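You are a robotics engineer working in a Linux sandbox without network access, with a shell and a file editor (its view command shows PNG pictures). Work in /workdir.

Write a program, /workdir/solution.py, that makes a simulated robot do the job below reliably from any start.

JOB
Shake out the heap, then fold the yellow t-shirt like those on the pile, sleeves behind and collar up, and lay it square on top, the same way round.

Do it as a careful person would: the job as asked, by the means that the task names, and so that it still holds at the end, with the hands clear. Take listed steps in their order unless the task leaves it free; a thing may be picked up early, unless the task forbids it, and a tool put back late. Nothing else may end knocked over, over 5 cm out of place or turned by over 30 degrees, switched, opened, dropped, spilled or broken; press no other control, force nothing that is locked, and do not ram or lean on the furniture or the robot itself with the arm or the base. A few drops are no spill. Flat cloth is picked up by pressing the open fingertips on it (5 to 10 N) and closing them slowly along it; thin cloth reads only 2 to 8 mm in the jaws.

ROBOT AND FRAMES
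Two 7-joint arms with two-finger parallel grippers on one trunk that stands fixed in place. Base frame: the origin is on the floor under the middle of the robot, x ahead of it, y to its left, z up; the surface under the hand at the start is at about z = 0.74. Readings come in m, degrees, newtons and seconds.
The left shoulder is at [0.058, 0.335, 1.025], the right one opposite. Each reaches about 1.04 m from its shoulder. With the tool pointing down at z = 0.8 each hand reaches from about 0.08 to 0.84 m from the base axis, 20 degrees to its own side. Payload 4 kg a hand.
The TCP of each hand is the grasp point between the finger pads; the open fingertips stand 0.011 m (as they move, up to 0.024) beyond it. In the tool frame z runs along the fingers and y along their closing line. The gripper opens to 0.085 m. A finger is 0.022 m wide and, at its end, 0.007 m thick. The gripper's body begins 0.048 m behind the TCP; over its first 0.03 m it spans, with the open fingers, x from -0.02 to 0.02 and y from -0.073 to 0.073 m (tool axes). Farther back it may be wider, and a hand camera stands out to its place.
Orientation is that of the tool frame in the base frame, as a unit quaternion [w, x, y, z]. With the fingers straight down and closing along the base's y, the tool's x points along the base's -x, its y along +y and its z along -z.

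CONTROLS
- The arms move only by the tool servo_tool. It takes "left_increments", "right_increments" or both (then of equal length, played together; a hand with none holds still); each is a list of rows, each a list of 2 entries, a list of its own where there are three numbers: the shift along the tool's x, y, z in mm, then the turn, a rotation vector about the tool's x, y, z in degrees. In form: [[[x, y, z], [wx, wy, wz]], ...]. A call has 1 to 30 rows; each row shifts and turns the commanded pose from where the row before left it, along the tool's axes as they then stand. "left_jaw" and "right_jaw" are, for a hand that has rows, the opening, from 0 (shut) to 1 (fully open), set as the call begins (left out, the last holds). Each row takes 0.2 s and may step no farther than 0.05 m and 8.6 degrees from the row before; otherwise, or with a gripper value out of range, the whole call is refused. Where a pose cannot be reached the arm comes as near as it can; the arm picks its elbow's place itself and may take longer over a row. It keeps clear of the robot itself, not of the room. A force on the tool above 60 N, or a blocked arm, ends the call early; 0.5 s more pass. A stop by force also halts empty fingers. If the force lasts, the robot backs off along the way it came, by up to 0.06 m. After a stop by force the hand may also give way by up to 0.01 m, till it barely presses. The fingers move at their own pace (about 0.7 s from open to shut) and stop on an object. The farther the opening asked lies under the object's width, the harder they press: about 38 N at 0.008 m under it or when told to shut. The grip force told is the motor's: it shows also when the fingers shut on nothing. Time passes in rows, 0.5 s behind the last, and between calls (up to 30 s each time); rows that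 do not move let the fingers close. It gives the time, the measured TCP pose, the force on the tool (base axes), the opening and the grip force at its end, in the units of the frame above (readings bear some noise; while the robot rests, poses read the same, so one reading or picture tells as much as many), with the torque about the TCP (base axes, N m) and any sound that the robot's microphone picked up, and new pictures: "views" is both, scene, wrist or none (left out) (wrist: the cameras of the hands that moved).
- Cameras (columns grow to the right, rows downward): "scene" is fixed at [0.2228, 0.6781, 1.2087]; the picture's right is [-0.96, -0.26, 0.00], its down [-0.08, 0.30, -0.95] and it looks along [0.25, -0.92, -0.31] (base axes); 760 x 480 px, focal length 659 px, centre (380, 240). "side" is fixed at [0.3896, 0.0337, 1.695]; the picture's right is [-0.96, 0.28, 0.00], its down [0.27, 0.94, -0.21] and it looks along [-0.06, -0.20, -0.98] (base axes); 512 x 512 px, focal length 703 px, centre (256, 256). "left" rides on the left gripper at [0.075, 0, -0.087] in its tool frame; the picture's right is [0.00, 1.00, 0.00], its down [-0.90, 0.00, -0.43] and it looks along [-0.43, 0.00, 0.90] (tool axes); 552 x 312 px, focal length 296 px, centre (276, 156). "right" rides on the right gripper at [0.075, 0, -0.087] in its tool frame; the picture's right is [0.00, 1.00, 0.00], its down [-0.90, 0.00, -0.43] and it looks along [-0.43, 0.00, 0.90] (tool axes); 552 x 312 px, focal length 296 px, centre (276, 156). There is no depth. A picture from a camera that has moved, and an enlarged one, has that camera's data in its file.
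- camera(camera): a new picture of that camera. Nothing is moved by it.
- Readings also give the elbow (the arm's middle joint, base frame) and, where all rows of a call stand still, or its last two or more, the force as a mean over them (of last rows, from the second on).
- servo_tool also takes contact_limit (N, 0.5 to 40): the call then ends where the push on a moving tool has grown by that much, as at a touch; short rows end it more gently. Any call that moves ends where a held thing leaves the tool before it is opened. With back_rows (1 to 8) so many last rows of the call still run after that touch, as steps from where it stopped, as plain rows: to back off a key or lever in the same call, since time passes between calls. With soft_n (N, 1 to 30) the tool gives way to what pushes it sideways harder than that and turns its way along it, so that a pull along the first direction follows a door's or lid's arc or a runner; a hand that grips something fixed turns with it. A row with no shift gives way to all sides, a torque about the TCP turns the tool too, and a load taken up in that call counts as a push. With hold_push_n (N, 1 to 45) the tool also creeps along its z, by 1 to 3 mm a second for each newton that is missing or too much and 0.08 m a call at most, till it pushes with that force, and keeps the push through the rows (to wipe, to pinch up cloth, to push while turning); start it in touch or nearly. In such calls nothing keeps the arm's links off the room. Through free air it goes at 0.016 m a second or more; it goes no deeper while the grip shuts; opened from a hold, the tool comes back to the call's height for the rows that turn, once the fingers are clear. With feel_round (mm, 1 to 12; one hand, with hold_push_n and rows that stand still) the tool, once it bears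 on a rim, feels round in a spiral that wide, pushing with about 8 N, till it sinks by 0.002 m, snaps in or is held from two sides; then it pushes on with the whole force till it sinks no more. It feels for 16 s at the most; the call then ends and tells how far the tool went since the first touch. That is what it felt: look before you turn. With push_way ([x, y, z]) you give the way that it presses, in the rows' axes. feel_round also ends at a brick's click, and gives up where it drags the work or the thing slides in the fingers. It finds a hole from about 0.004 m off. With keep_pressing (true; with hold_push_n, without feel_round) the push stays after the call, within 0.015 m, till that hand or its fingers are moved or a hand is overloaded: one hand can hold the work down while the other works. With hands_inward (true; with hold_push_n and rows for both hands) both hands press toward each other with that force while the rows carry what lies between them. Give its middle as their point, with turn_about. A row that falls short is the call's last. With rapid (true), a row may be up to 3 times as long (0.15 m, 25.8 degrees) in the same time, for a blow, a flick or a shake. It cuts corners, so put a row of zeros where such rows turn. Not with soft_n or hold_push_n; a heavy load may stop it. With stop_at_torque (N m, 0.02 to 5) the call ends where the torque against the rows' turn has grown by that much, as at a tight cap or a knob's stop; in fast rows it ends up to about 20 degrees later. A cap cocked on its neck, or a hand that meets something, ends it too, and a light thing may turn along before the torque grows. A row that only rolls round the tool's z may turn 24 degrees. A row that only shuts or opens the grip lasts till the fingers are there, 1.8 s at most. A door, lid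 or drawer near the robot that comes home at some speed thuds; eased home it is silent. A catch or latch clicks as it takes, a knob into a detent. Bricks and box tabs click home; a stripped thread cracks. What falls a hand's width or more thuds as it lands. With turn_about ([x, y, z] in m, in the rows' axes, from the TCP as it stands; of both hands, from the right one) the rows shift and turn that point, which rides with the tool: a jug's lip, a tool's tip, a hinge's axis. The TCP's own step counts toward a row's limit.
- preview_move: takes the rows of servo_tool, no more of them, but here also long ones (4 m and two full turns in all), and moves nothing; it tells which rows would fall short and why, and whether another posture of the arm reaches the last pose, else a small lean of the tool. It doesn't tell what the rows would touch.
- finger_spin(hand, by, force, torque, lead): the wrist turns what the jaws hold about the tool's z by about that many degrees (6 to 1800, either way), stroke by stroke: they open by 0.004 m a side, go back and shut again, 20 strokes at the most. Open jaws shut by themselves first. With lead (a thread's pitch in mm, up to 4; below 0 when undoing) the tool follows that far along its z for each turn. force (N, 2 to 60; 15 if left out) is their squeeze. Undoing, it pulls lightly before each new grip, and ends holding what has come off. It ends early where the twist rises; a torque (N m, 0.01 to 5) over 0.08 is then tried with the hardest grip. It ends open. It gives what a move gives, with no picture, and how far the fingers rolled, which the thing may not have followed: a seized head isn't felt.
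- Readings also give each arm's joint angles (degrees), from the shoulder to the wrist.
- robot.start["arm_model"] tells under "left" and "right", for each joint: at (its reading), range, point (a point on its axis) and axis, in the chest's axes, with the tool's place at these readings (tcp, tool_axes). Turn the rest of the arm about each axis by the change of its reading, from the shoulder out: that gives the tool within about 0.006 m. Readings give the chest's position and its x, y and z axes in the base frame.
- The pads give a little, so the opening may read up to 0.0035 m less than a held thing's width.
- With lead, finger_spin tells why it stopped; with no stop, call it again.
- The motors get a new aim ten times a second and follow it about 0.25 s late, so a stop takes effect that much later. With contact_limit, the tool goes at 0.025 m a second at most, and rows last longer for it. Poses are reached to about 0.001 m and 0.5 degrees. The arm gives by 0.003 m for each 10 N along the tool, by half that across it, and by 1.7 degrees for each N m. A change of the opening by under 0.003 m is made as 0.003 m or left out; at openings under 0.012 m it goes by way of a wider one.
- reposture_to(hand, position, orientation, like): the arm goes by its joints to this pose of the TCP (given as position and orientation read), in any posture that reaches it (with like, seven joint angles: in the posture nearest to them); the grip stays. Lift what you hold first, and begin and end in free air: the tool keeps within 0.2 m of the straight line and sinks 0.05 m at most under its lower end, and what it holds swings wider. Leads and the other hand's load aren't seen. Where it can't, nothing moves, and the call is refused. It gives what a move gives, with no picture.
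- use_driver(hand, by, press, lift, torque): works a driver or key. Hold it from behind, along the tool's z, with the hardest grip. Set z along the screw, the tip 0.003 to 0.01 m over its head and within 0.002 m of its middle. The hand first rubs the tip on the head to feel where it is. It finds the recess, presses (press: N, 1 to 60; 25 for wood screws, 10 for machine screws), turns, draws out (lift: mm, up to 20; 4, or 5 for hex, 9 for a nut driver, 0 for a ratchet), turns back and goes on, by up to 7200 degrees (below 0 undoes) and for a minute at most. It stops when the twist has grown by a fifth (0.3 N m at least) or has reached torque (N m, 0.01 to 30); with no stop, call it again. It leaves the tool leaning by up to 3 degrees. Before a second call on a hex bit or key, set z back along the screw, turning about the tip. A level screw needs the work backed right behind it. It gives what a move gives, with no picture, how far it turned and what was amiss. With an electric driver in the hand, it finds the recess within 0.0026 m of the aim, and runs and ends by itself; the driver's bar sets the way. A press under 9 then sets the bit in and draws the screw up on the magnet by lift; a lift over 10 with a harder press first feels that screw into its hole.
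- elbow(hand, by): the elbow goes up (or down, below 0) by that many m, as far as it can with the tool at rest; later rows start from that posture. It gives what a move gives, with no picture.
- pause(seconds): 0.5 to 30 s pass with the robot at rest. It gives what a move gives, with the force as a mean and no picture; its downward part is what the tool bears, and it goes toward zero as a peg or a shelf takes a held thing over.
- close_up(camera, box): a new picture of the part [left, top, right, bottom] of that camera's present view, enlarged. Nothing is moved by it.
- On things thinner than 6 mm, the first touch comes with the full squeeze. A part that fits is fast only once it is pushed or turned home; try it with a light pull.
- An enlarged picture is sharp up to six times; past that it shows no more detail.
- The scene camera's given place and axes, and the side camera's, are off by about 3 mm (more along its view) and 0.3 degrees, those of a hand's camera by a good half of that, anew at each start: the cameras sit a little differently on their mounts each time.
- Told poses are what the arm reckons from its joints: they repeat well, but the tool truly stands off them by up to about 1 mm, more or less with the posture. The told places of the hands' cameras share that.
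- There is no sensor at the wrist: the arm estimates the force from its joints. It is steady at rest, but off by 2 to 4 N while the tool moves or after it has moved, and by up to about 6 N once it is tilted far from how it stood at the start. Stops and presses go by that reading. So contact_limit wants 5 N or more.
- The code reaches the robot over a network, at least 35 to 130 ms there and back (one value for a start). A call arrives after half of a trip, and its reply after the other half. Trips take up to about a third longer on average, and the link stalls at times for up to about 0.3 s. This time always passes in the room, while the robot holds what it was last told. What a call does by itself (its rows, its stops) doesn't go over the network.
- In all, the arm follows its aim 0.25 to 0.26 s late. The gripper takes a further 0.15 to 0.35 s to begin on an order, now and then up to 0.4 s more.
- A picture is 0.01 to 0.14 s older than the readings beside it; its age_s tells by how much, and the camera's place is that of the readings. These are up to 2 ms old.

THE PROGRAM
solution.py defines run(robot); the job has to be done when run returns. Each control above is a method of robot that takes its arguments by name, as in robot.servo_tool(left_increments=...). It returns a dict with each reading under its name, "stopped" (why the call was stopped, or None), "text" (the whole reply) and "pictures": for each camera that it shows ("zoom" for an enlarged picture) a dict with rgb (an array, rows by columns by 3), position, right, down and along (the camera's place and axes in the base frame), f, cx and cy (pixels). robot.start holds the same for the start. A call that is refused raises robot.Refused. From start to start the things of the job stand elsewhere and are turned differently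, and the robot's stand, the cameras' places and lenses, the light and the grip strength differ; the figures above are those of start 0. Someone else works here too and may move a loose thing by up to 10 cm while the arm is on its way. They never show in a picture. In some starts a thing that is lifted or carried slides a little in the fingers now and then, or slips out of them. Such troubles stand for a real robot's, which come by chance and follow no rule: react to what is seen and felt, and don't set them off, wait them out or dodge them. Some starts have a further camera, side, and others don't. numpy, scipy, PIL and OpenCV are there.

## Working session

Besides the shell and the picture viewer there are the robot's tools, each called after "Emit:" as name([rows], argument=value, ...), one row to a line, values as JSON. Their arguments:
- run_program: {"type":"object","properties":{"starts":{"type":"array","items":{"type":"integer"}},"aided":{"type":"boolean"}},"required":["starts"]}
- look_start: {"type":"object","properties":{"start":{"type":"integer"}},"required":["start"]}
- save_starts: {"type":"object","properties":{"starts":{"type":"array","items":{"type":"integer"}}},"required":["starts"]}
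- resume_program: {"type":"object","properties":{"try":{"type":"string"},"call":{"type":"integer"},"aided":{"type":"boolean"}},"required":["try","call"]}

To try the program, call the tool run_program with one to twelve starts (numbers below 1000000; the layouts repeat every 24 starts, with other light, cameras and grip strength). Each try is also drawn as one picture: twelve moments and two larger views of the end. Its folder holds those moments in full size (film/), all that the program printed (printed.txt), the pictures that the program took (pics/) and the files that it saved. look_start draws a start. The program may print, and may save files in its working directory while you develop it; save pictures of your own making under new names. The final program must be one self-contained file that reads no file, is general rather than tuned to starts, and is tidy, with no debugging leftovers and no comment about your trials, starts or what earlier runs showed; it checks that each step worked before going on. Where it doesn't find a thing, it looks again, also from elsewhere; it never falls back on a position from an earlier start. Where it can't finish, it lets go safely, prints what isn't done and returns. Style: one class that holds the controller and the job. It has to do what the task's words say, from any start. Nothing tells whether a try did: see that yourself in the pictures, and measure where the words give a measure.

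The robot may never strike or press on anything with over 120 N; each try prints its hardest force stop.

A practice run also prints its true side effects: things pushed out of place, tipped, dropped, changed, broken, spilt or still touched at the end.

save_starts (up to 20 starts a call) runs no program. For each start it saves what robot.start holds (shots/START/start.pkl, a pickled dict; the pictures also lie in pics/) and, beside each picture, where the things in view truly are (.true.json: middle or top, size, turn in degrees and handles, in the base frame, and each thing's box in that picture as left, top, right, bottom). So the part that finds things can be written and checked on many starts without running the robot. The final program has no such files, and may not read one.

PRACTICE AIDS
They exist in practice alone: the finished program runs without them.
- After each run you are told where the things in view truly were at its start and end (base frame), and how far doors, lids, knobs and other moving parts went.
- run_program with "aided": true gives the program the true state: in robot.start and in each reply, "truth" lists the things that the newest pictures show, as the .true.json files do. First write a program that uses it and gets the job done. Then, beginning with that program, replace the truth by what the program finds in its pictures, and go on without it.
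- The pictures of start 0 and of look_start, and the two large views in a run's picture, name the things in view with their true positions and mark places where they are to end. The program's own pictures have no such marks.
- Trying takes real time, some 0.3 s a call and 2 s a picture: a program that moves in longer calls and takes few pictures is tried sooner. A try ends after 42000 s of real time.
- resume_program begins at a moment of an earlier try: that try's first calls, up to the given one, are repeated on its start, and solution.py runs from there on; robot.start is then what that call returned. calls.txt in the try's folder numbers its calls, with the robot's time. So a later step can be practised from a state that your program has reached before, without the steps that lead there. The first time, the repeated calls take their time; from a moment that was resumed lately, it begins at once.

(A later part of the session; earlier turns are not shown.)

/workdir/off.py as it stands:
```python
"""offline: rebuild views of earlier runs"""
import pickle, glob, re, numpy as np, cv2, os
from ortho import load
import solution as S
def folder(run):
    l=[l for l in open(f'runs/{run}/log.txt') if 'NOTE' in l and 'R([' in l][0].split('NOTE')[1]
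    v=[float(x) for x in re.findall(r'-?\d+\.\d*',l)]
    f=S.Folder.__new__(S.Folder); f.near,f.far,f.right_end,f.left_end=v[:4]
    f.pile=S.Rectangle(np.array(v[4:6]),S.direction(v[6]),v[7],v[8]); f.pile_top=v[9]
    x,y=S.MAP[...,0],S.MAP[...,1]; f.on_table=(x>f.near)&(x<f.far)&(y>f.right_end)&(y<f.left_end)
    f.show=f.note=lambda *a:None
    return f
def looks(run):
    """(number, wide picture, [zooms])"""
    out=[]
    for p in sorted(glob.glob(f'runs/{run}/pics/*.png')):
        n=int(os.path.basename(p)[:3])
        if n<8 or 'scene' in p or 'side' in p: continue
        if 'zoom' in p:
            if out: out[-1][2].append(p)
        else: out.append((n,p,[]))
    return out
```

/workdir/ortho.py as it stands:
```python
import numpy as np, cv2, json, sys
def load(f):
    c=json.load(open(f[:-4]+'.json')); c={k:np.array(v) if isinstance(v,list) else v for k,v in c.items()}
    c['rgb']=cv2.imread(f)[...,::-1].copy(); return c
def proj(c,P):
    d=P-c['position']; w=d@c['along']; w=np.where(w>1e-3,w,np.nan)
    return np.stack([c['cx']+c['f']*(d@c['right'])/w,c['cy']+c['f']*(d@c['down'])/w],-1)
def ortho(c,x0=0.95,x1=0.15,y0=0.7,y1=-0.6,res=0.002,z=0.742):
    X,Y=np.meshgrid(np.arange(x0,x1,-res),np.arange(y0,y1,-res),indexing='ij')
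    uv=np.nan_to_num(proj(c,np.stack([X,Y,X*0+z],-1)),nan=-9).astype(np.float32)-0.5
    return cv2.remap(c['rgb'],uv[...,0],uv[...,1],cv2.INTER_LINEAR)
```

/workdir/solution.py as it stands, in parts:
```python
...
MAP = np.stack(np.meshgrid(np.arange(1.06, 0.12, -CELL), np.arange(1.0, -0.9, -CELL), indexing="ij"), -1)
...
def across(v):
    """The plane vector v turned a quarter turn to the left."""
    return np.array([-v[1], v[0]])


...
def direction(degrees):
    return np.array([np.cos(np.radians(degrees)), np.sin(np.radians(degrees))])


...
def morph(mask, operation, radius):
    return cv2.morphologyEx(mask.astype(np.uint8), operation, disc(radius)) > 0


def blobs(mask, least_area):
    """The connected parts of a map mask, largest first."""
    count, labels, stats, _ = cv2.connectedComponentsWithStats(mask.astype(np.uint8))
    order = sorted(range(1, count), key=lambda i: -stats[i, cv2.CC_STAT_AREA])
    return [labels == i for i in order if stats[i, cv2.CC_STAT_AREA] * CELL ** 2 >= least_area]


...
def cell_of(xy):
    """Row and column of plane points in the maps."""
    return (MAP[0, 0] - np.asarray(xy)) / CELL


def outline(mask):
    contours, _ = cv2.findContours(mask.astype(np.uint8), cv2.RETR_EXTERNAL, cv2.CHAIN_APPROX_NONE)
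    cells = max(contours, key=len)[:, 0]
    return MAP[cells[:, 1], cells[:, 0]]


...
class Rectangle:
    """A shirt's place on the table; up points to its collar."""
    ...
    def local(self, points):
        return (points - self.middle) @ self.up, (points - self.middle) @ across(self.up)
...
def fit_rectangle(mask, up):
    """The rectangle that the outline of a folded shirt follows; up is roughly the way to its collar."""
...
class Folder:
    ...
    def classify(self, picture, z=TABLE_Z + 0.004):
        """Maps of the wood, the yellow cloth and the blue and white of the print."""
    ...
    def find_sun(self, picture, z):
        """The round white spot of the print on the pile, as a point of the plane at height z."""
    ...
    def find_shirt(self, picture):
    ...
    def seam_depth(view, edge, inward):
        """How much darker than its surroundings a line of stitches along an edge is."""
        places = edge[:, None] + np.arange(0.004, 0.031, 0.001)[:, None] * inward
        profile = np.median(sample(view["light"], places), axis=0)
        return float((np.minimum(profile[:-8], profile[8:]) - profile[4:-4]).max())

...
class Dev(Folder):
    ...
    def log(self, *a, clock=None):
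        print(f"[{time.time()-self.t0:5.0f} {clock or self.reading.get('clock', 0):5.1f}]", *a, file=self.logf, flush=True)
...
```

Emit:
run_program(starts=[2,3,13,16,4,6,8,12,18,21], aided=true)

```text
start 2: the program ran to its end; ended at 149 s after 66 calls; force stops 0; side effects: none; picture: runs/012_start2/film.png
truly, at the start (base frame, m): yellow t-shirt middle [0.604, 0.017, 0.774], its own corners (two of the hem, then the upper outer ends) [[0.503, -0.008, 0.742], [0.597, -0.015, 0.741], [0.682, -0.041, 0.743], [0.564, 0.113, 0.741]], the middle of its top edge [0.7, 0.063, 0.751], 23% lying open; folded yellow t-shirt middle [0.489, -0.303, 0.778], turned -78.0 degrees; folded yellow t-shirt middle [0.492, -0.296, 0.758], turned -79.0 degrees; pile board middle [0.492, -0.3, 0.744], turned -78.0 degrees
truly, at the end (base frame, m): yellow t-shirt middle [0.5, -0.307, 0.802], its own corners (two of the hem, then the upper outer ends) [[0.569, -0.249, 0.791], [0.598, -0.362, 0.779], [0.552, -0.326, 0.8], [0.535, -0.241, 0.803]], the middle of its top edge [0.608, -0.295, 0.808], 33% lying open; folded yellow t-shirt middle [0.489, -0.303, 0.778], turned -78.0 degrees; folded yellow t-shirt middle [0.492, -0.296, 0.758], turned -79.0 degrees; pile board middle [0.492, -0.3, 0.744], turned -78.0 degrees

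start 3: the program ran to its end; ended at 147 s after 66 calls; force stops 0; side effects: none; picture: runs/012_start3/film.png
truly, at the start (base frame, m): yellow t-shirt middle [0.531, 0.027, 0.774], its own corners (two of the hem, then the upper outer ends) [[0.428, 0.01, 0.742], [0.522, -0.005, 0.741], [0.604, -0.037, 0.743], [0.499, 0.125, 0.741]], the middle of its top edge [0.63, 0.065, 0.751], 23% lying open; folded yellow t-shirt middle [0.631, -0.268, 0.778], turned -111.0 degrees; folded yellow t-shirt middle [0.631, -0.268, 0.758], turned -113.0 degrees; pile board middle [0.635, -0.268, 0.744], turned -112.0 degrees
truly, at the end (base frame, m): yellow t-shirt middle [0.644, -0.264, 0.802], its own corners (two of the hem, then the upper outer ends) [[0.732, -0.208, 0.764], [0.674, -0.375, 0.784], [0.692, -0.291, 0.818], [0.711, -0.181, 0.763]], the middle of its top edge [0.723, -0.334, 0.81], 35% lying open; folded yellow t-shirt middle [0.631, -0.268, 0.778], turned -111.0 degrees; folded yellow t-shirt middle [0.631, -0.268, 0.758], turned -113.0 degrees; pile board middle [0.635, -0.268, 0.744], turned -112.0 degrees

start 13: the program ran to its end; ended at 148 s after 66 calls; force stops 0; side effects: none; picture: runs/012_start13/film.png
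truly, at the start (base frame, m): yellow t-shirt middle [0.531, -0.044, 0.774], its own corners (two of the hem, then the upper outer ends) [[0.43, -0.069, 0.742], [0.524, -0.076, 0.741], [0.609, -0.102, 0.743], [0.491, 0.052, 0.741]], the middle of its top edge [0.627, 0.002, 0.751], 23% lying open; folded yellow t-shirt middle [0.558, -0.279, 0.778], turned -79.0 degrees; folded yellow t-shirt middle [0.56, -0.272, 0.758], turned -81.0 degrees; pile board middle [0.561, -0.276, 0.744], turned -80.0 degrees
truly, at the end (base frame, m): yellow t-shirt middle [0.555, -0.285, 0.796], its own corners (two of the hem, then the upper outer ends) [[0.603, -0.175, 0.772], [0.631, -0.343, 0.795], [0.594, -0.321, 0.794], [0.579, -0.167, 0.759]], the middle of its top edge [0.663, -0.288, 0.788], 38% lying open; folded yellow t-shirt middle [0.558, -0.279, 0.778], turned -79.0 degrees; folded yellow t-shirt middle [0.56, -0.272, 0.758], turned -81.0 degrees; pile board middle [0.561, -0.276, 0.744], turned -80.0 degrees

start 16: the program ran to its end; ended at 141 s after 66 calls; force stops 0; side effects: none; picture: runs/012_start16/film.png
truly, at the start (base frame, m): yellow t-shirt middle [0.627, 0.001, 0.774], its own corners (two of the hem, then the upper outer ends) [[0.529, -0.034, 0.742], [0.624, -0.031, 0.741], [0.711, -0.048, 0.743], [0.578, 0.092, 0.741]], the middle of its top edge [0.718, 0.057, 0.751], 23% lying open; folded yellow t-shirt middle [0.557, -0.315, 0.778], turned -99.0 degrees; folded yellow t-shirt middle [0.559, -0.313, 0.758], turned -100.0 degrees; pile board middle [0.56, -0.314, 0.744], turned -99.0 degrees
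truly, at the end (base frame, m): yellow t-shirt middle [0.562, -0.324, 0.803], its own corners (two of the hem, then the upper outer ends) [[0.639, -0.285, 0.799], [0.615, -0.411, 0.794], [0.606, -0.337, 0.809], [0.628, -0.264, 0.796]], the middle of its top edge [0.666, -0.368, 0.801], 33% lying open; folded yellow t-shirt middle [0.557, -0.315, 0.778], turned -99.0 degrees; folded yellow t-shirt middle [0.559, -0.313, 0.758], turned -100.0 degrees; pile board middle [0.56, -0.314, 0.744], turned -99.0 degrees

start 4: the program ran to its end; ended at 158 s after 66 calls; force stops 0; side effects: child tee is still touched; picture: runs/012_start4/film.png
truly, at the start (base frame, m): yellow t-shirt middle [0.555, 0.062, 0.774], its own corners (two of the hem, then the upper outer ends) [[0.453, 0.084, 0.742], [0.535, 0.036, 0.741], [0.601, -0.024, 0.743], [0.561, 0.166, 0.741]], the middle of its top edge [0.662, 0.062, 0.751], 23% lying open; folded yellow t-shirt middle [0.566, -0.266, 0.778], turned -95.0 degrees; folded yellow t-shirt middle [0.569, -0.263, 0.758], turned -96.0 degrees; pile board middle [0.57, -0.264, 0.744], turned -95.0 degrees
truly, at the end (base frame, m): yellow t-shirt middle [0.613, 0.09, 0.748], its own corners (two of the hem, then the upper outer ends) [[0.757, 0.232, 0.755], [0.79, 0.184, 0.772], [0.556, -0.027, 0.763], [0.517, 0.067, 0.76]], the middle of its top edge [0.482, -0.014, 0.742], 49% lying open; folded yellow t-shirt middle [0.569, -0.263, 0.758], turned -96.0 degrees; pile board middle [0.57, -0.264, 0.744], turned -95.0 degrees; folded yellow t-shirt middle [0.566, -0.266, 0.778], turned -95.0 degrees
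oth is not in the fingers")
<run_path>.Setback: the cloth is not in the fingers

start 6: the program ran to its end; ended at 180 s after 88 calls; force stops 0; side effects: none; picture: runs/012_start6/film.png
truly, at the start (base frame, m): yellow t-shirt middle [0.513, 0.025, 0.774], its own corners (two of the hem, then the upper outer ends) [[0.417, -0.015, 0.742], [0.511, -0.008, 0.741], [0.599, -0.02, 0.743], [0.459, 0.114, 0.741]], the middle of its top edge [0.6, 0.086, 0.751], 23% lying open; folded yellow t-shirt middle [0.457, -0.295, 0.778], turned -97.0 degrees; folded yellow t-shirt middle [0.459, -0.293, 0.758], turned -98.0 degrees; pile board middle [0.46, -0.294, 0.744], turned -97.0 degrees
truly, at the end (base frame, m): yellow t-shirt middle [0.44, -0.298, 0.803], its own corners (two of the hem, then the upper outer ends) [[0.513, -0.289, 0.799], [0.513, -0.336, 0.799], [0.474, -0.341, 0.798], [0.448, -0.237, 0.802]], the middle of its top edge [0.535, -0.312, 0.791], 27% lying open; folded yellow t-shirt middle [0.457, -0.295, 0.778], turned -97.0 degrees; folded yellow t-shirt middle [0.459, -0.293, 0.758], turned -98.0 degrees; pile board middle [0.46, -0.294, 0.744], turned -97.0 degrees

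start 8: the program ran to its end; ended at 97 s after 42 calls; force stops 0; side effects: child tee is still touched; picture: runs/012_start8/film.png
truly, at the start (base frame, m): yellow t-shirt middle [0.622, 0.042, 0.774], its own corners (two of the hem, then the upper outer ends) [[0.52, 0.018, 0.742], [0.615, 0.01, 0.741], [0.7, -0.016, 0.743], [0.583, 0.138, 0.741]], the middle of its top edge [0.718, 0.087, 0.751], 22% lying open; folded yellow t-shirt middle [0.582, -0.26, 0.778], turned -100.0 degrees; folded yellow t-shirt middle [0.584, -0.259, 0.758], turned -101.0 degrees; pile board middle [0.586, -0.259, 0.744], turned -100.0 degrees
truly, at the end (base frame, m): yellow t-shirt middle [0.566, 0.116, 0.744], its own corners (two of the hem, then the upper outer ends) [[0.64, 0.332, 0.742], [0.804, 0.129, 0.743], [0.582, -0.033, 0.741], [0.405, 0.179, 0.741]], the middle of its top edge [0.435, 0.004, 0.742], 92% lying open; folded yellow t-shirt middle [0.584, -0.259, 0.758], turned -101.0 degrees; pile board middle [0.586, -0.259, 0.744], turned -100.0 degrees; folded yellow t-shirt middle [0.582, -0.26, 0.778], turned -100.0 degrees
oth is not in the fingers")
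<run_path>.Setback: the cloth is not in the fingers

start 12: the program ran to its end; ended at 156 s after 65 calls; force stops 0; side effects: none; picture: runs/012_start12/film.png
truly, at the start (base frame, m): yellow t-shirt middle [0.544, 0.018, 0.774], its own corners (two of the hem, then the upper outer ends) [[0.441, 0.001, 0.742], [0.535, -0.014, 0.741], [0.617, -0.046, 0.743], [0.512, 0.116, 0.741]], the middle of its top edge [0.643, 0.056, 0.751], 23% lying open; folded yellow t-shirt middle [0.538, -0.252, 0.778], turned -91.0 degrees; folded yellow t-shirt middle [0.542, -0.25, 0.758], turned -93.0 degrees; pile board middle [0.542, -0.251, 0.744], turned -92.0 degrees
truly, at the end (base frame, m): yellow t-shirt middle [0.361, 0.058, 0.752], its own corners (two of the hem, then the upper outer ends) [[0.352, 0.317, 0.749], [0.397, 0.067, 0.755], [0.393, -0.116, 0.741], [0.485, 0.077, 0.746]], the middle of its top edge [0.352, -0.064, 0.748], 35% lying open; folded yellow t-shirt middle [0.538, -0.252, 0.778], turned -91.0 degrees; folded yellow t-shirt middle [0.542, -0.25, 0.758], turned -93.0 degrees; pile board middle [0.542, -0.251, 0.744], turned -92.0 degrees
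 be shaken out flat")
<run_path>.GiveUp: the shirt could not be shaken out flat

start 18: the program ran to its end; ended at 192 s after 88 calls; force stops 0; side effects: none; picture: runs/012_start18/film.png
truly, at the start (base frame, m): yellow t-shirt middle [0.523, 0.037, 0.774], its own corners (two of the hem, then the upper outer ends) [[0.42, 0.048, 0.742], [0.507, 0.009, 0.741], [0.578, -0.044, 0.743], [0.519, 0.14, 0.741]], the middle of its top edge [0.63, 0.048, 0.751], 23% lying open; folded yellow t-shirt middle [0.567, -0.262, 0.778], turned -91.0 degrees; folded yellow t-shirt middle [0.57, -0.26, 0.758], turned -93.0 degrees; pile board middle [0.57, -0.261, 0.744], turned -92.0 degrees
truly, at the end (base frame, m): yellow t-shirt middle [0.539, -0.261, 0.804], its own corners (two of the hem, then the upper outer ends) [[0.623, -0.235, 0.798], [0.6, -0.301, 0.806], [0.579, -0.336, 0.808], [0.529, -0.209, 0.797]], the middle of its top edge [0.635, -0.265, 0.794], 27% lying open; folded yellow t-shirt middle [0.567, -0.262, 0.778], turned -91.0 degrees; folded yellow t-shirt middle [0.57, -0.26, 0.758], turned -93.0 degrees; pile board middle [0.57, -0.261, 0.744], turned -92.0 degrees

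start 21: the program ran to its end; ended at 191 s after 88 calls; force stops 0; side effects: none; picture: runs/012_start21/film.png
truly, at the start (base frame, m): yellow t-shirt middle [0.552, 0.013, 0.774], its own corners (two of the hem, then the upper outer ends) [[0.463, -0.041, 0.742], [0.556, -0.02, 0.741], [0.644, -0.019, 0.743], [0.486, 0.093, 0.741]], the middle of its top edge [0.631, 0.085, 0.751], 22% lying open; folded yellow t-shirt middle [0.512, -0.292, 0.778], turned -59.0 degrees; folded yellow t-shirt middle [0.512, -0.29, 0.758], turned -61.0 degrees; pile board middle [0.514, -0.289, 0.744], turned -60.0 degrees
truly, at the end (base frame, m): yellow t-shirt middle [0.507, -0.291, 0.802], its own corners (two of the hem, then the upper outer ends) [[0.533, -0.231, 0.796], [0.573, -0.287, 0.797], [0.568, -0.301, 0.799], [0.533, -0.236, 0.798]], the middle of its top edge [0.602, -0.248, 0.789], 29% lying open; folded yellow t-shirt middle [0.511, -0.293, 0.778], turned -59.0 degrees; folded yellow t-shirt middle [0.511, -0.29, 0.758], turned -61.0 degrees; pile board middle [0.514, -0.289, 0.744], turned -60.0 degrees
```

```bash
cd /workdir; python3 mm.py 200 '^r(03|05).*look|^r.*carry|s99' 240 8 012_start2 012_start3 012_start13 012_start16; cp v/m.png v/m1.png; python3 mm.py 200 '^r.*(side|half|carry)|s99' 240 0 012_start4 012_start6 012_start18 012_start21; cp v/m.png v/m2.png; python3 mm.py 160 '^s' 240 0 012_start8 012_start12; cp v/m.png v/m3.png
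```

```text
(no output)
```

View /workdir/v/m1.png

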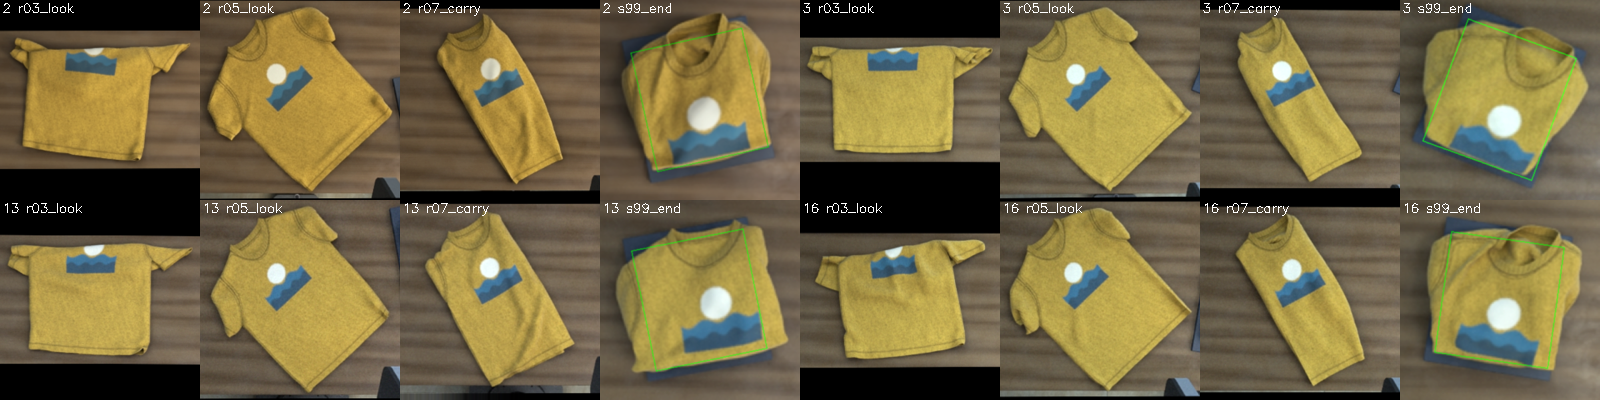

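View /workdir/v/m2.png

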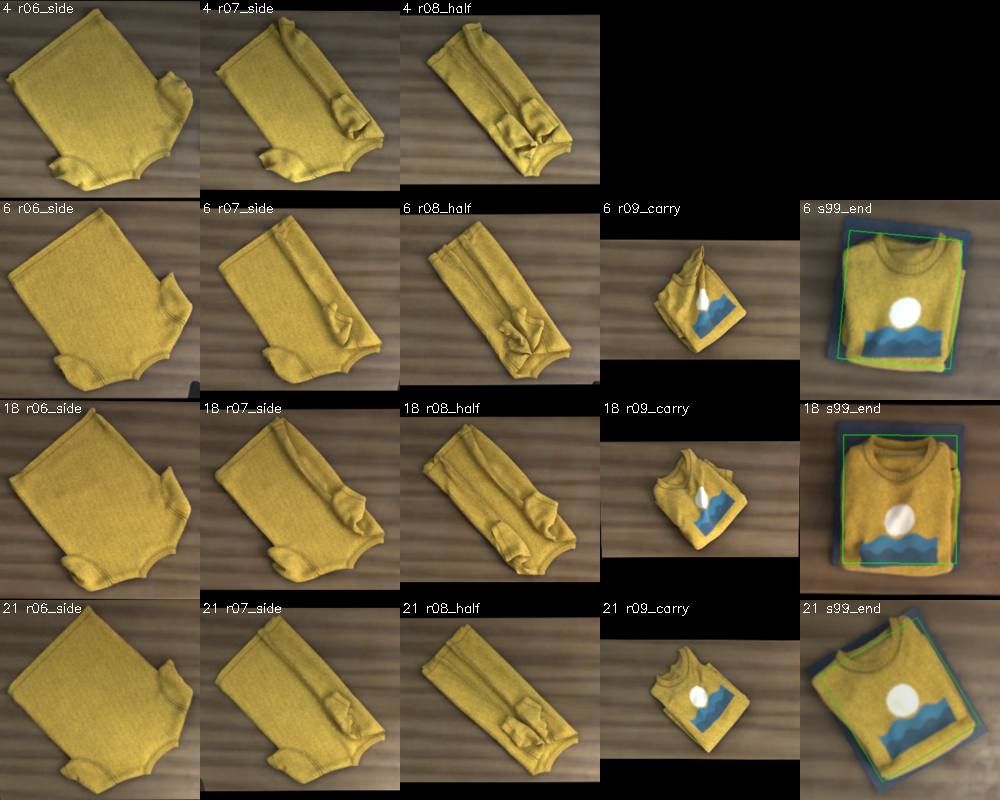

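View /workdir/v/m3.png

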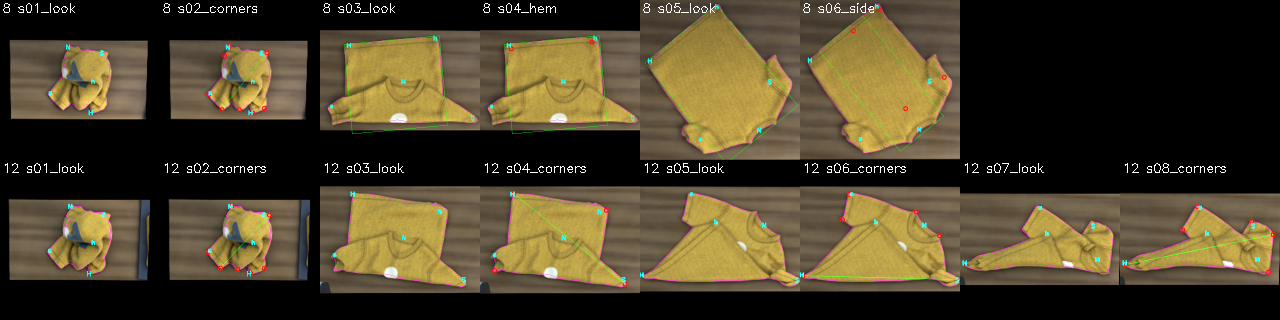

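```bash
cd /workdir && for s in 4 8; do grep -a -B9 Traceback runs/012_start$s/log.txt | grep -av TRUTH | cut -c14-200 | tail -7; done; for s in 6 18 21; do grep -a "PINCH\|NOTE R\|NOTE side\|0.0, 'right_jaw': 0.0" runs/012_start$s/log.txt | tail -11 | cut -c14-200 | sed 's/servo_tool.*0.0} //'; done; python3 - <<'E'
import cv2,numpy as np,glob
rows=[]
for s in (6,18,21):
    r=f'runs/012_start{s}/'
    sc=sorted(glob.glob(r+'pics/*scene.png'))[1:]
    z=sorted(glob.glob(r+'pics/*zoom.png'))
    def mid(f,w):
        i=cv2.imread(f); H,W=i.shape[:2]; a=int(H*w/330); return cv2.resize(i[:,(W-a)//2:(W+a)//2],(w,330),interpolation=cv2.INTER_AREA)
    ims=[mid(z[-3],400),mid(z[-2],330),mid(z[-1],330),cv2.resize(cv2.imread(sc[-1])[130:400,200:650],(500,330))]
    rows.append(np.hstack(ims))
cv2.imwrite('v/m.png',np.vstack(rows))
E
```

```text
 KEEP strip call 62
 PINCH {'l': ([0.458, 0.059], 0, 0), 'r': ([0.527, -0.059], 0, 0)}
 #63 servo_tool rows=6 {'rapid': True, 'left_jaw': 0.30588235294117644, 'right_jaw': 0.30588235294117644} | l 0.4529 0.0653 0.9073 F -1.5 1.3 -0.9 w 26.0 | r 0.5306 -0.0649 0.9084 F 0.6 -
 #64 servo_tool rows=5 {} | l 0.4521 0.0656 0.7676 F 1.5 -0.3 1.5 w 26.0 | r 0.5304 -0.0641 0.7683 F 2.1 -1.0 2.8 w 25.5 
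 #65 servo_tool rows=3 {'hold_push_n': 7.0} | l 0.4527 0.0651 0.7660 F 0.8 1.6 5.8 w 26.0 | r 0.5302 -0.0639 0.7677 F 1.9 -1.7 6.2 w 25.5 
 #66 servo_tool rows=2 {'hold_push_n': 7.0, 'left_jaw': 0.0, 'right_jaw': 0.0} | l 0.4532 0.0646 0.7663 F 1.5 2.7 7.4 w 2.0 | r 0.5309 -0.0619 0.7675 F 2.7 0.0 6.6 w 0.0 
 Traceback (most recent call last):
 KEEP flat call 38
 PINCH {'l': ([0.79, 0.123], 0, 18), 'r': ([0.587, -0.071], 0, 0)}
 #39 servo_tool rows=6 {'rapid': True, 'left_jaw': 0.2117647058823529, 'right_jaw': 0.2117647058823529} | l 0.7835 0.1188 0.9027 F 0.8 0.3 -1.7 w 18.3 | r 0.5878 -0.0738 0.9029 F 0.9 -0.4
 #40 servo_tool rows=5 {} | l 0.7850 0.1179 0.7678 F -0.8 -0.8 7.7 w 18.8 | r 0.5881 -0.0749 0.7681 F 0.6 -2.4 6.1 w 18.0 
 #41 servo_tool rows=3 {'hold_push_n': 7.0} | l 0.7850 0.1179 0.7679 F -0.6 -0.9 6.7 w 18.3 | r 0.5883 -0.0750 0.7680 F 0.1 -2.5 7.2 w 18.0 
 #42 servo_tool rows=2 {'hold_push_n': 7.0, 'left_jaw': 0.0, 'right_jaw': 0.0} | l 0.7850 0.1191 0.7679 F -0.1 0.3 6.9 w 2.3 | r 0.5877 -0.0735 0.7679 F -1.5 -0.9 7.0 w 0.0 
 Traceback (most recent call last):
 PINCH {'l': ([0.683, 0.08], 0, 0), 'r': ([0.494, -0.102], 0, 0)}
 #42 | l 0.6836 0.0821 0.7671 F -2.8 2.5 6.6 w 2.8 | r 0.4933 -0.1044 0.7677 F -1.7 2.0 7.2 w 3.2 
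 NOTE side R([0.471 0.077] -145.4 L0.388 W0.287)
 PINCH {'l': ([0.541, 0.285], 0, 0), 'r': ([0.312, 0.16], 0, 0)}
 #54 | l 0.5423 0.2823 0.7666 F -0.5 -0.5 7.5 w 2.1 | r 0.3137 0.1588 0.7678 F 1.4 0.7 5.9 w 3.2 
 NOTE side R([0.471 0.081] -144.9 L0.388 W0.287)
 PINCH {'l': ([0.304, 0.045], 0, 0), 'r': ([0.362, -0.077], 0, 0)}
 #66 | l 0.2983 0.0506 0.7676 F -1.5 1.5 6.8 w 1.2 | r 0.3637 -0.0807 0.7681 F -0.1 0.1 8.3 w 2.3 
 NOTE R([0.568 0.157] 37.7 L0.195 W0.168)
 PINCH {'l': ([0.464, 0.156], 0, 0), 'r': ([0.543, 0.053], 0, 0)}
 #78 | l 0.4597 0.1610 0.7690 F -1.1 0.3 6.9 w 5.3 | r 0.5477 0.0482 0.7703 F -1.1 -0.4 7.3 w 3.9 
 PINCH {'l': ([0.789, 0.136], 0, 18), 'r': ([0.573, -0.084], 0, 0)}
 #42 | l 0.7839 0.1301 0.7681 F 0.9 -0.1 7.8 w 2.9 | r 0.5714 -0.0854 0.7663 F -0.7 0.6 6.8 w 3.2 
 NOTE side R([0.584 0.104] -138.2 L0.391 W0.277)
 PINCH {'l': ([0.63, 0.319], 0, 0), 'r': ([0.39, 0.125], 0, 0)}
 #54 | l 0.6292 0.3179 0.7670 F 1.4 -1.3 8.4 w 2.9 | r 0.3921 0.1230 0.7661 F 0.1 -1.0 7.4 w 1.6 
 NOTE side R([0.578 0.115] -136.9 L0.391 W0.277)
 PINCH {'l': ([0.412, 0.052], 0, 0), 'r': ([0.494, -0.054], 0, 0)}
 #66 | l 0.4073 0.0582 0.7680 F 1.2 -0.5 7.3 w 2.9 | r 0.4975 -0.0583 0.7680 F 0.3 -0.7 6.4 w 2.4 
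 NOTE R([0.671 0.192] 47.2 L0.203 W0.190)
 PINCH {'l': ([0.556, 0.185], 0, 0), 'r': ([0.658, 0.089], 10, 15)}
 #78 | l 0.5538 0.1890 0.7697 F 0.7 1.9 6.9 w 6.7 | r 0.6580 0.0902 0.7719 F 0.6 0.4 7.5 w 7.2 
 PINCH {'l': ([0.685, 0.15], 0, 0), 'r': ([0.508, -0.069], 0, 0)}
 #42 | l 0.6840 0.1498 0.7660 F -0.7 1.0 7.2 w 3.1 | r 0.5078 -0.0717 0.7679 F -0.6 -0.6 6.6 w 4.4 
 NOTE side R([0.473 0.114] -135.9 L0.388 W0.286)
 PINCH {'l': ([0.507, 0.332], 0, 0), 'r': ([0.287, 0.156], 0, 0)}
 #54 | l 0.5069 0.3315 0.7660 F 1.2 -1.2 7.5 w 2.1 | r 0.2902 0.1564 0.7679 F 1.0 -0.8 7.3 w 3.6 
 NOTE side R([0.474 0.115] -132.9 L0.388 W0.286)
 PINCH {'l': ([0.312, 0.04], 0, 0), 'r': ([0.406, -0.058], 0, 0)}
 #66 | l 0.3066 0.0454 0.7664 F -0.9 1.8 6.8 w 2.1 | r 0.4082 -0.0612 0.7661 F 0.1 -0.9 7.1 w 3.9 
 NOTE R([0.567 0.218] 48.7 L0.215 W0.162)
 PINCH {'l': ([0.46, 0.196], 0, 0), 'r': ([0.556, 0.111], 0, 0)}
 #78 | l 0.4551 0.1995 0.7705 F 0.2 0.1 7.1 w 5.2 | r 0.5612 0.1095 0.7704 F 0.8 0.7 7.6 w 6.5 
```

View /workdir/v/m.png

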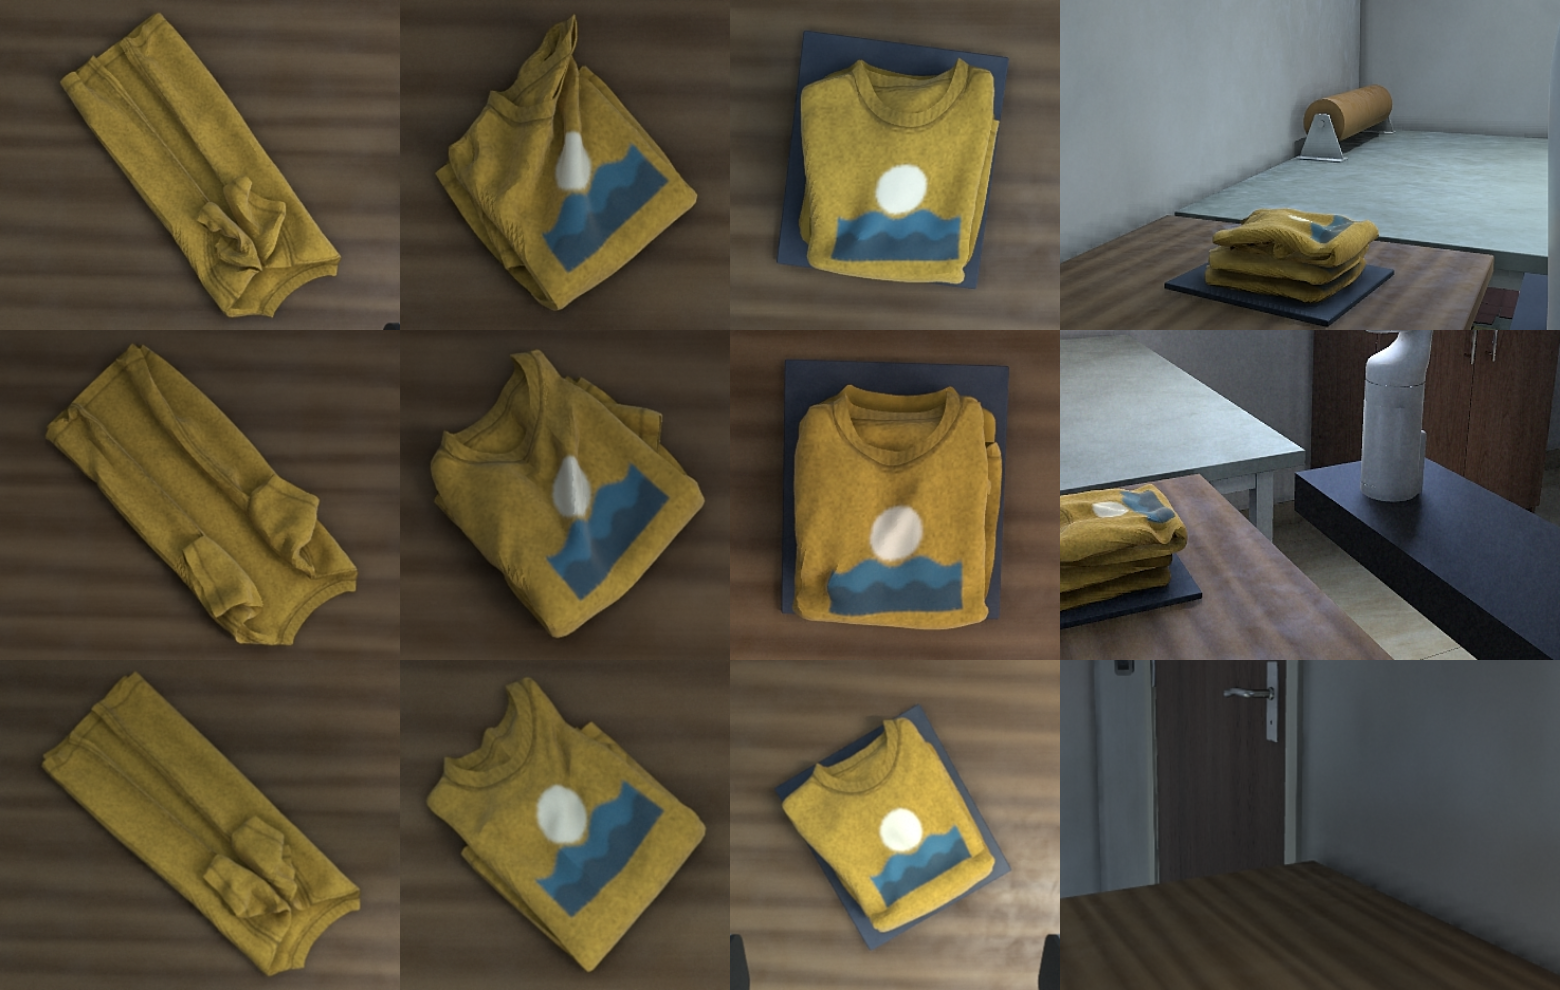

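```bash
cd /workdir && cat > t8.py <<'E'
from off import *
import solution as S, sys
for run in sys.argv[1:]:
    f=folder(run); L=looks(run)
    fr=[l for l in open(f'runs/{run}/log.txt') if 'NOTE side' in l or 'NOTE flat' in l]
    v=[float(x) for x in re.findall(r'-?\d+\.\d*',fr[-1].split('NOTE')[1])]; R=S.Rectangle(np.array(v[:2]),S.direction(v[2]),v[3],v[4])
    for k in (3,4):
        m=f.find_shirt(load(L[k][2][0]))['shirt']; a,b=R.local(S.MAP[m])
        if k==4: print(run,[(round(1000*b[abs(a-t)<0.004].max()),round(1000*b[abs(a-t)<0.004].min())) for t in (-0.175,-0.12,-0.05,0.02,0.08,0.13,0.16)])
E
python3 t8.py 012_start4 012_start6 012_start18 012_start21
python3 - <<'E'
import os; os.chdir('/workdir')
from off import *
import solution as S
f=folder('012_start12'); L=looks('012_start12'); view=f.find_shirt(load(L[1][2][0]))
rim, cloth = S.outline(view["shirt"]), S.MAP[view["shirt"]]
for a in range(165,190,3):
    up=S.direction(a); along, aside = rim @ up, rim @ S.across(up); edge = along < along.min() + 0.016; depth = cloth @ up - along.min()
    print(a,round(np.ptp(aside[edge]),3),edge.sum()*.002,[round(np.ptp(cloth[abs(depth - at) < .002] @ S.across(up)),3) for at in (0.035, 0.06, 0.085)],round(f.seam_depth(view,rim[edge],up),3))
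cv2.imwrite('v/m.png',np.hstack([cv2.resize(cv2.imread(p),(700,396)) for p in (L[1][2][0],looks('012_start21')[2][2][0])]))
E
```

```text
012_start4 [(75, -82), (82, -78), (85, -75), (85, -72), (84, -70), (82, -68), (80, -67)]
012_start6 [(74, -79), (77, -82), (78, -79), (77, -76), (77, -77), (75, -78), (75, -76)]
012_start18 [(77, -86), (83, -84), (84, -87), (83, -86), (95, -87), (77, -88), (74, -82)]
012_start21 [(79, -81), (77, -81), (76, -80), (75, -77), (73, -77), (70, -78), (67, -77)]
165 0.153 0.152 [np.float64(0.292), np.float64(0.292), np.float64(0.289)] -0.015
168 0.257 0.256 [np.float64(0.291), np.float64(0.29), np.float64(0.288)] 0.001
171 0.284 0.29 [np.float64(0.29), np.float64(0.288), np.float64(0.286)] 0.015
174 0.271 0.28 [np.float64(0.288), np.float64(0.288), np.float64(0.286)] 0.022
177 0.172 0.176 [np.float64(0.285), np.float64(0.289), np.float64(0.287)] 0.022
180 0.11 0.122 [np.float64(0.264), np.float64(0.288), np.float64(0.288)] 0.043
183 0.092 0.106 [np.float64(0.178), np.float64(0.282), np.float64(0.29)] 0.085
186 0.08 0.094 [np.float64(0.155), np.float64(0.26), np.float64(0.294)] 0.103
189 0.069 0.082 [np.float64(0.13), np.float64(0.217), np.float64(0.287)] 0.097
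```

View /workdir/v/m.png

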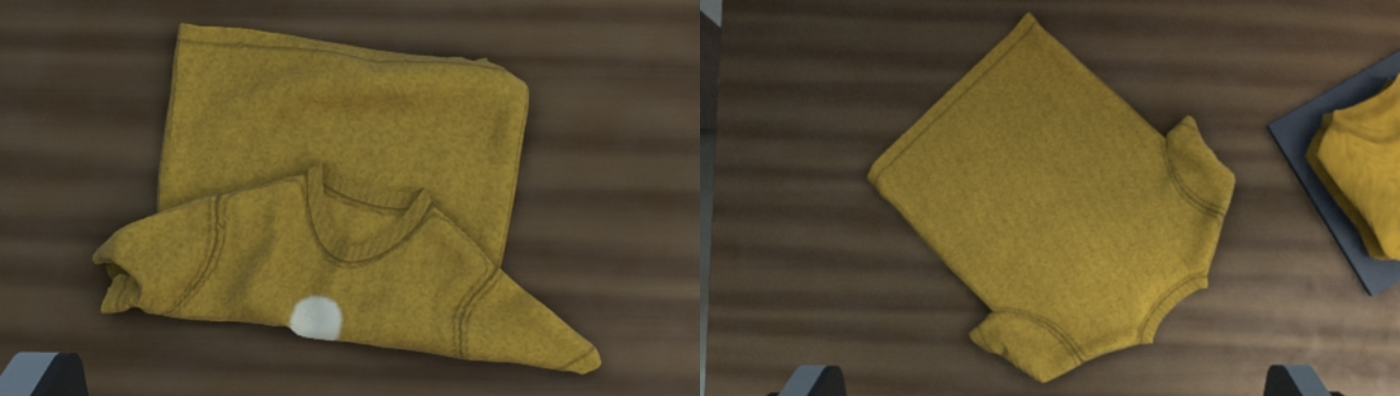

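```bash
cd /workdir && cat > t9.py <<'E'
from off import *
import solution as S, sys
from scipy import ndimage
ims=[]
for run in sys.argv[1:]:
    f=folder(run); P=sorted(glob.glob(f'runs/{run}/pics/*right.png'))
    first,last=load(P[2]),load(P[-1]); row=[]
    for pic,dz in ((first,0),(last,0.028)):
        sun,v=f.find_sun(pic,f.pile_top+dz)
        vb=f.classify(pic,0.748); near=np.linalg.norm(S.MAP-f.pile.middle,axis=-1)<0.2
        board=S.blobs(S.morph(ndimage.binary_fill_holes(S.morph(~vb['wood']&near&f.on_table&vb['seen'],cv2.MORPH_OPEN,0.002)),cv2.MORPH_OPEN,0.006),0.01)[0]
        B=S.fit_rectangle(board,f.pile.up)
        v=f.classify(pic,f.pile_top+dz-0.012); m=S.blobs(ndimage.binary_fill_holes(S.morph(v['yellow']|(np.linalg.norm(S.MAP-sun,axis=-1)<0.06),cv2.MORPH_CLOSE,0.004))&near,0.01)[0]
        a,b=f.pile.local(S.MAP[m])
        print(run,'sun',np.round(f.pile.local(sun),3),'ext',np.round([a.max(),a.min(),b.max(),b.min()],3),'board',B,np.round(f.pile.local(B.middle),3))
        im=vb['image'][...,::-1].copy(); cs,_=cv2.findContours(board.astype(np.uint8),cv2.RETR_LIST,1); cv2.drawContours(im,cs,-1,(255,0,255),1)
        ims.append(cv2.resize(cv2.getRectSubPix(im,(200,200),tuple(map(float,S.cell_of(f.pile.middle)[::-1]))),(250,250)))
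cv2.imwrite('v/m.png',np.hstack(ims))
E
python3 t9.py 012_start6 012_start18 012_start21; python3 -c "
import json,glob
for s in (6,18):
  print([x for x in json.load(open(glob.glob(f'/workdir/shots/{s}/pics/*right.true.json')[0])) if 'board' in x['name'] or 'folded' in x['name']])"
```

```text
012_start6 sun [-0.026 -0.   ] ext [ 0.096 -0.087  0.085 -0.086] board R([ 0.458 -0.296] -7.3 L0.243 W0.215) [0.007 0.002]
012_start6 sun [-0.021 -0.008] ext [ 0.099 -0.102  0.087 -0.089] board R([ 0.458 -0.295] -6.9 L0.242 W0.213) [0.007 0.002]
012_start18 sun [-0.029  0.002] ext [ 0.096 -0.088  0.085 -0.085] board R([ 0.572 -0.259] -2.0 L0.244 W0.215) [0.008 0.002]
012_start18 sun [-0.036  0.003] ext [ 0.09  -0.11   0.087 -0.087] board R([ 0.568 -0.254] -3.5 L0.252 W0.209) [0.004 0.007]
012_start21 sun [-0.04   0.003] ext [ 0.091 -0.099  0.086 -0.086] board R([ 0.513 -0.287] 29.9 L0.244 W0.213) [0.    0.002]
012_start21 sun [-0.006 -0.003] ext [ 0.106 -0.099  0.098 -0.08 ] board R([ 0.513 -0.286] 30.0 L0.243 W0.214) [0.001 0.003]Traceback (most recent call last):
  File "<string>", line 4, in <module>
    print([x for x in json.load(open(glob.glob(f'/workdir/shots/{s}/pics/*right.true.json')[0])) if 'board' in x['name'] or 'folded' in x['name']])
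                                                                                                               ~^^^^^^^^
TypeError: string indices must be integers, not 'str'
```

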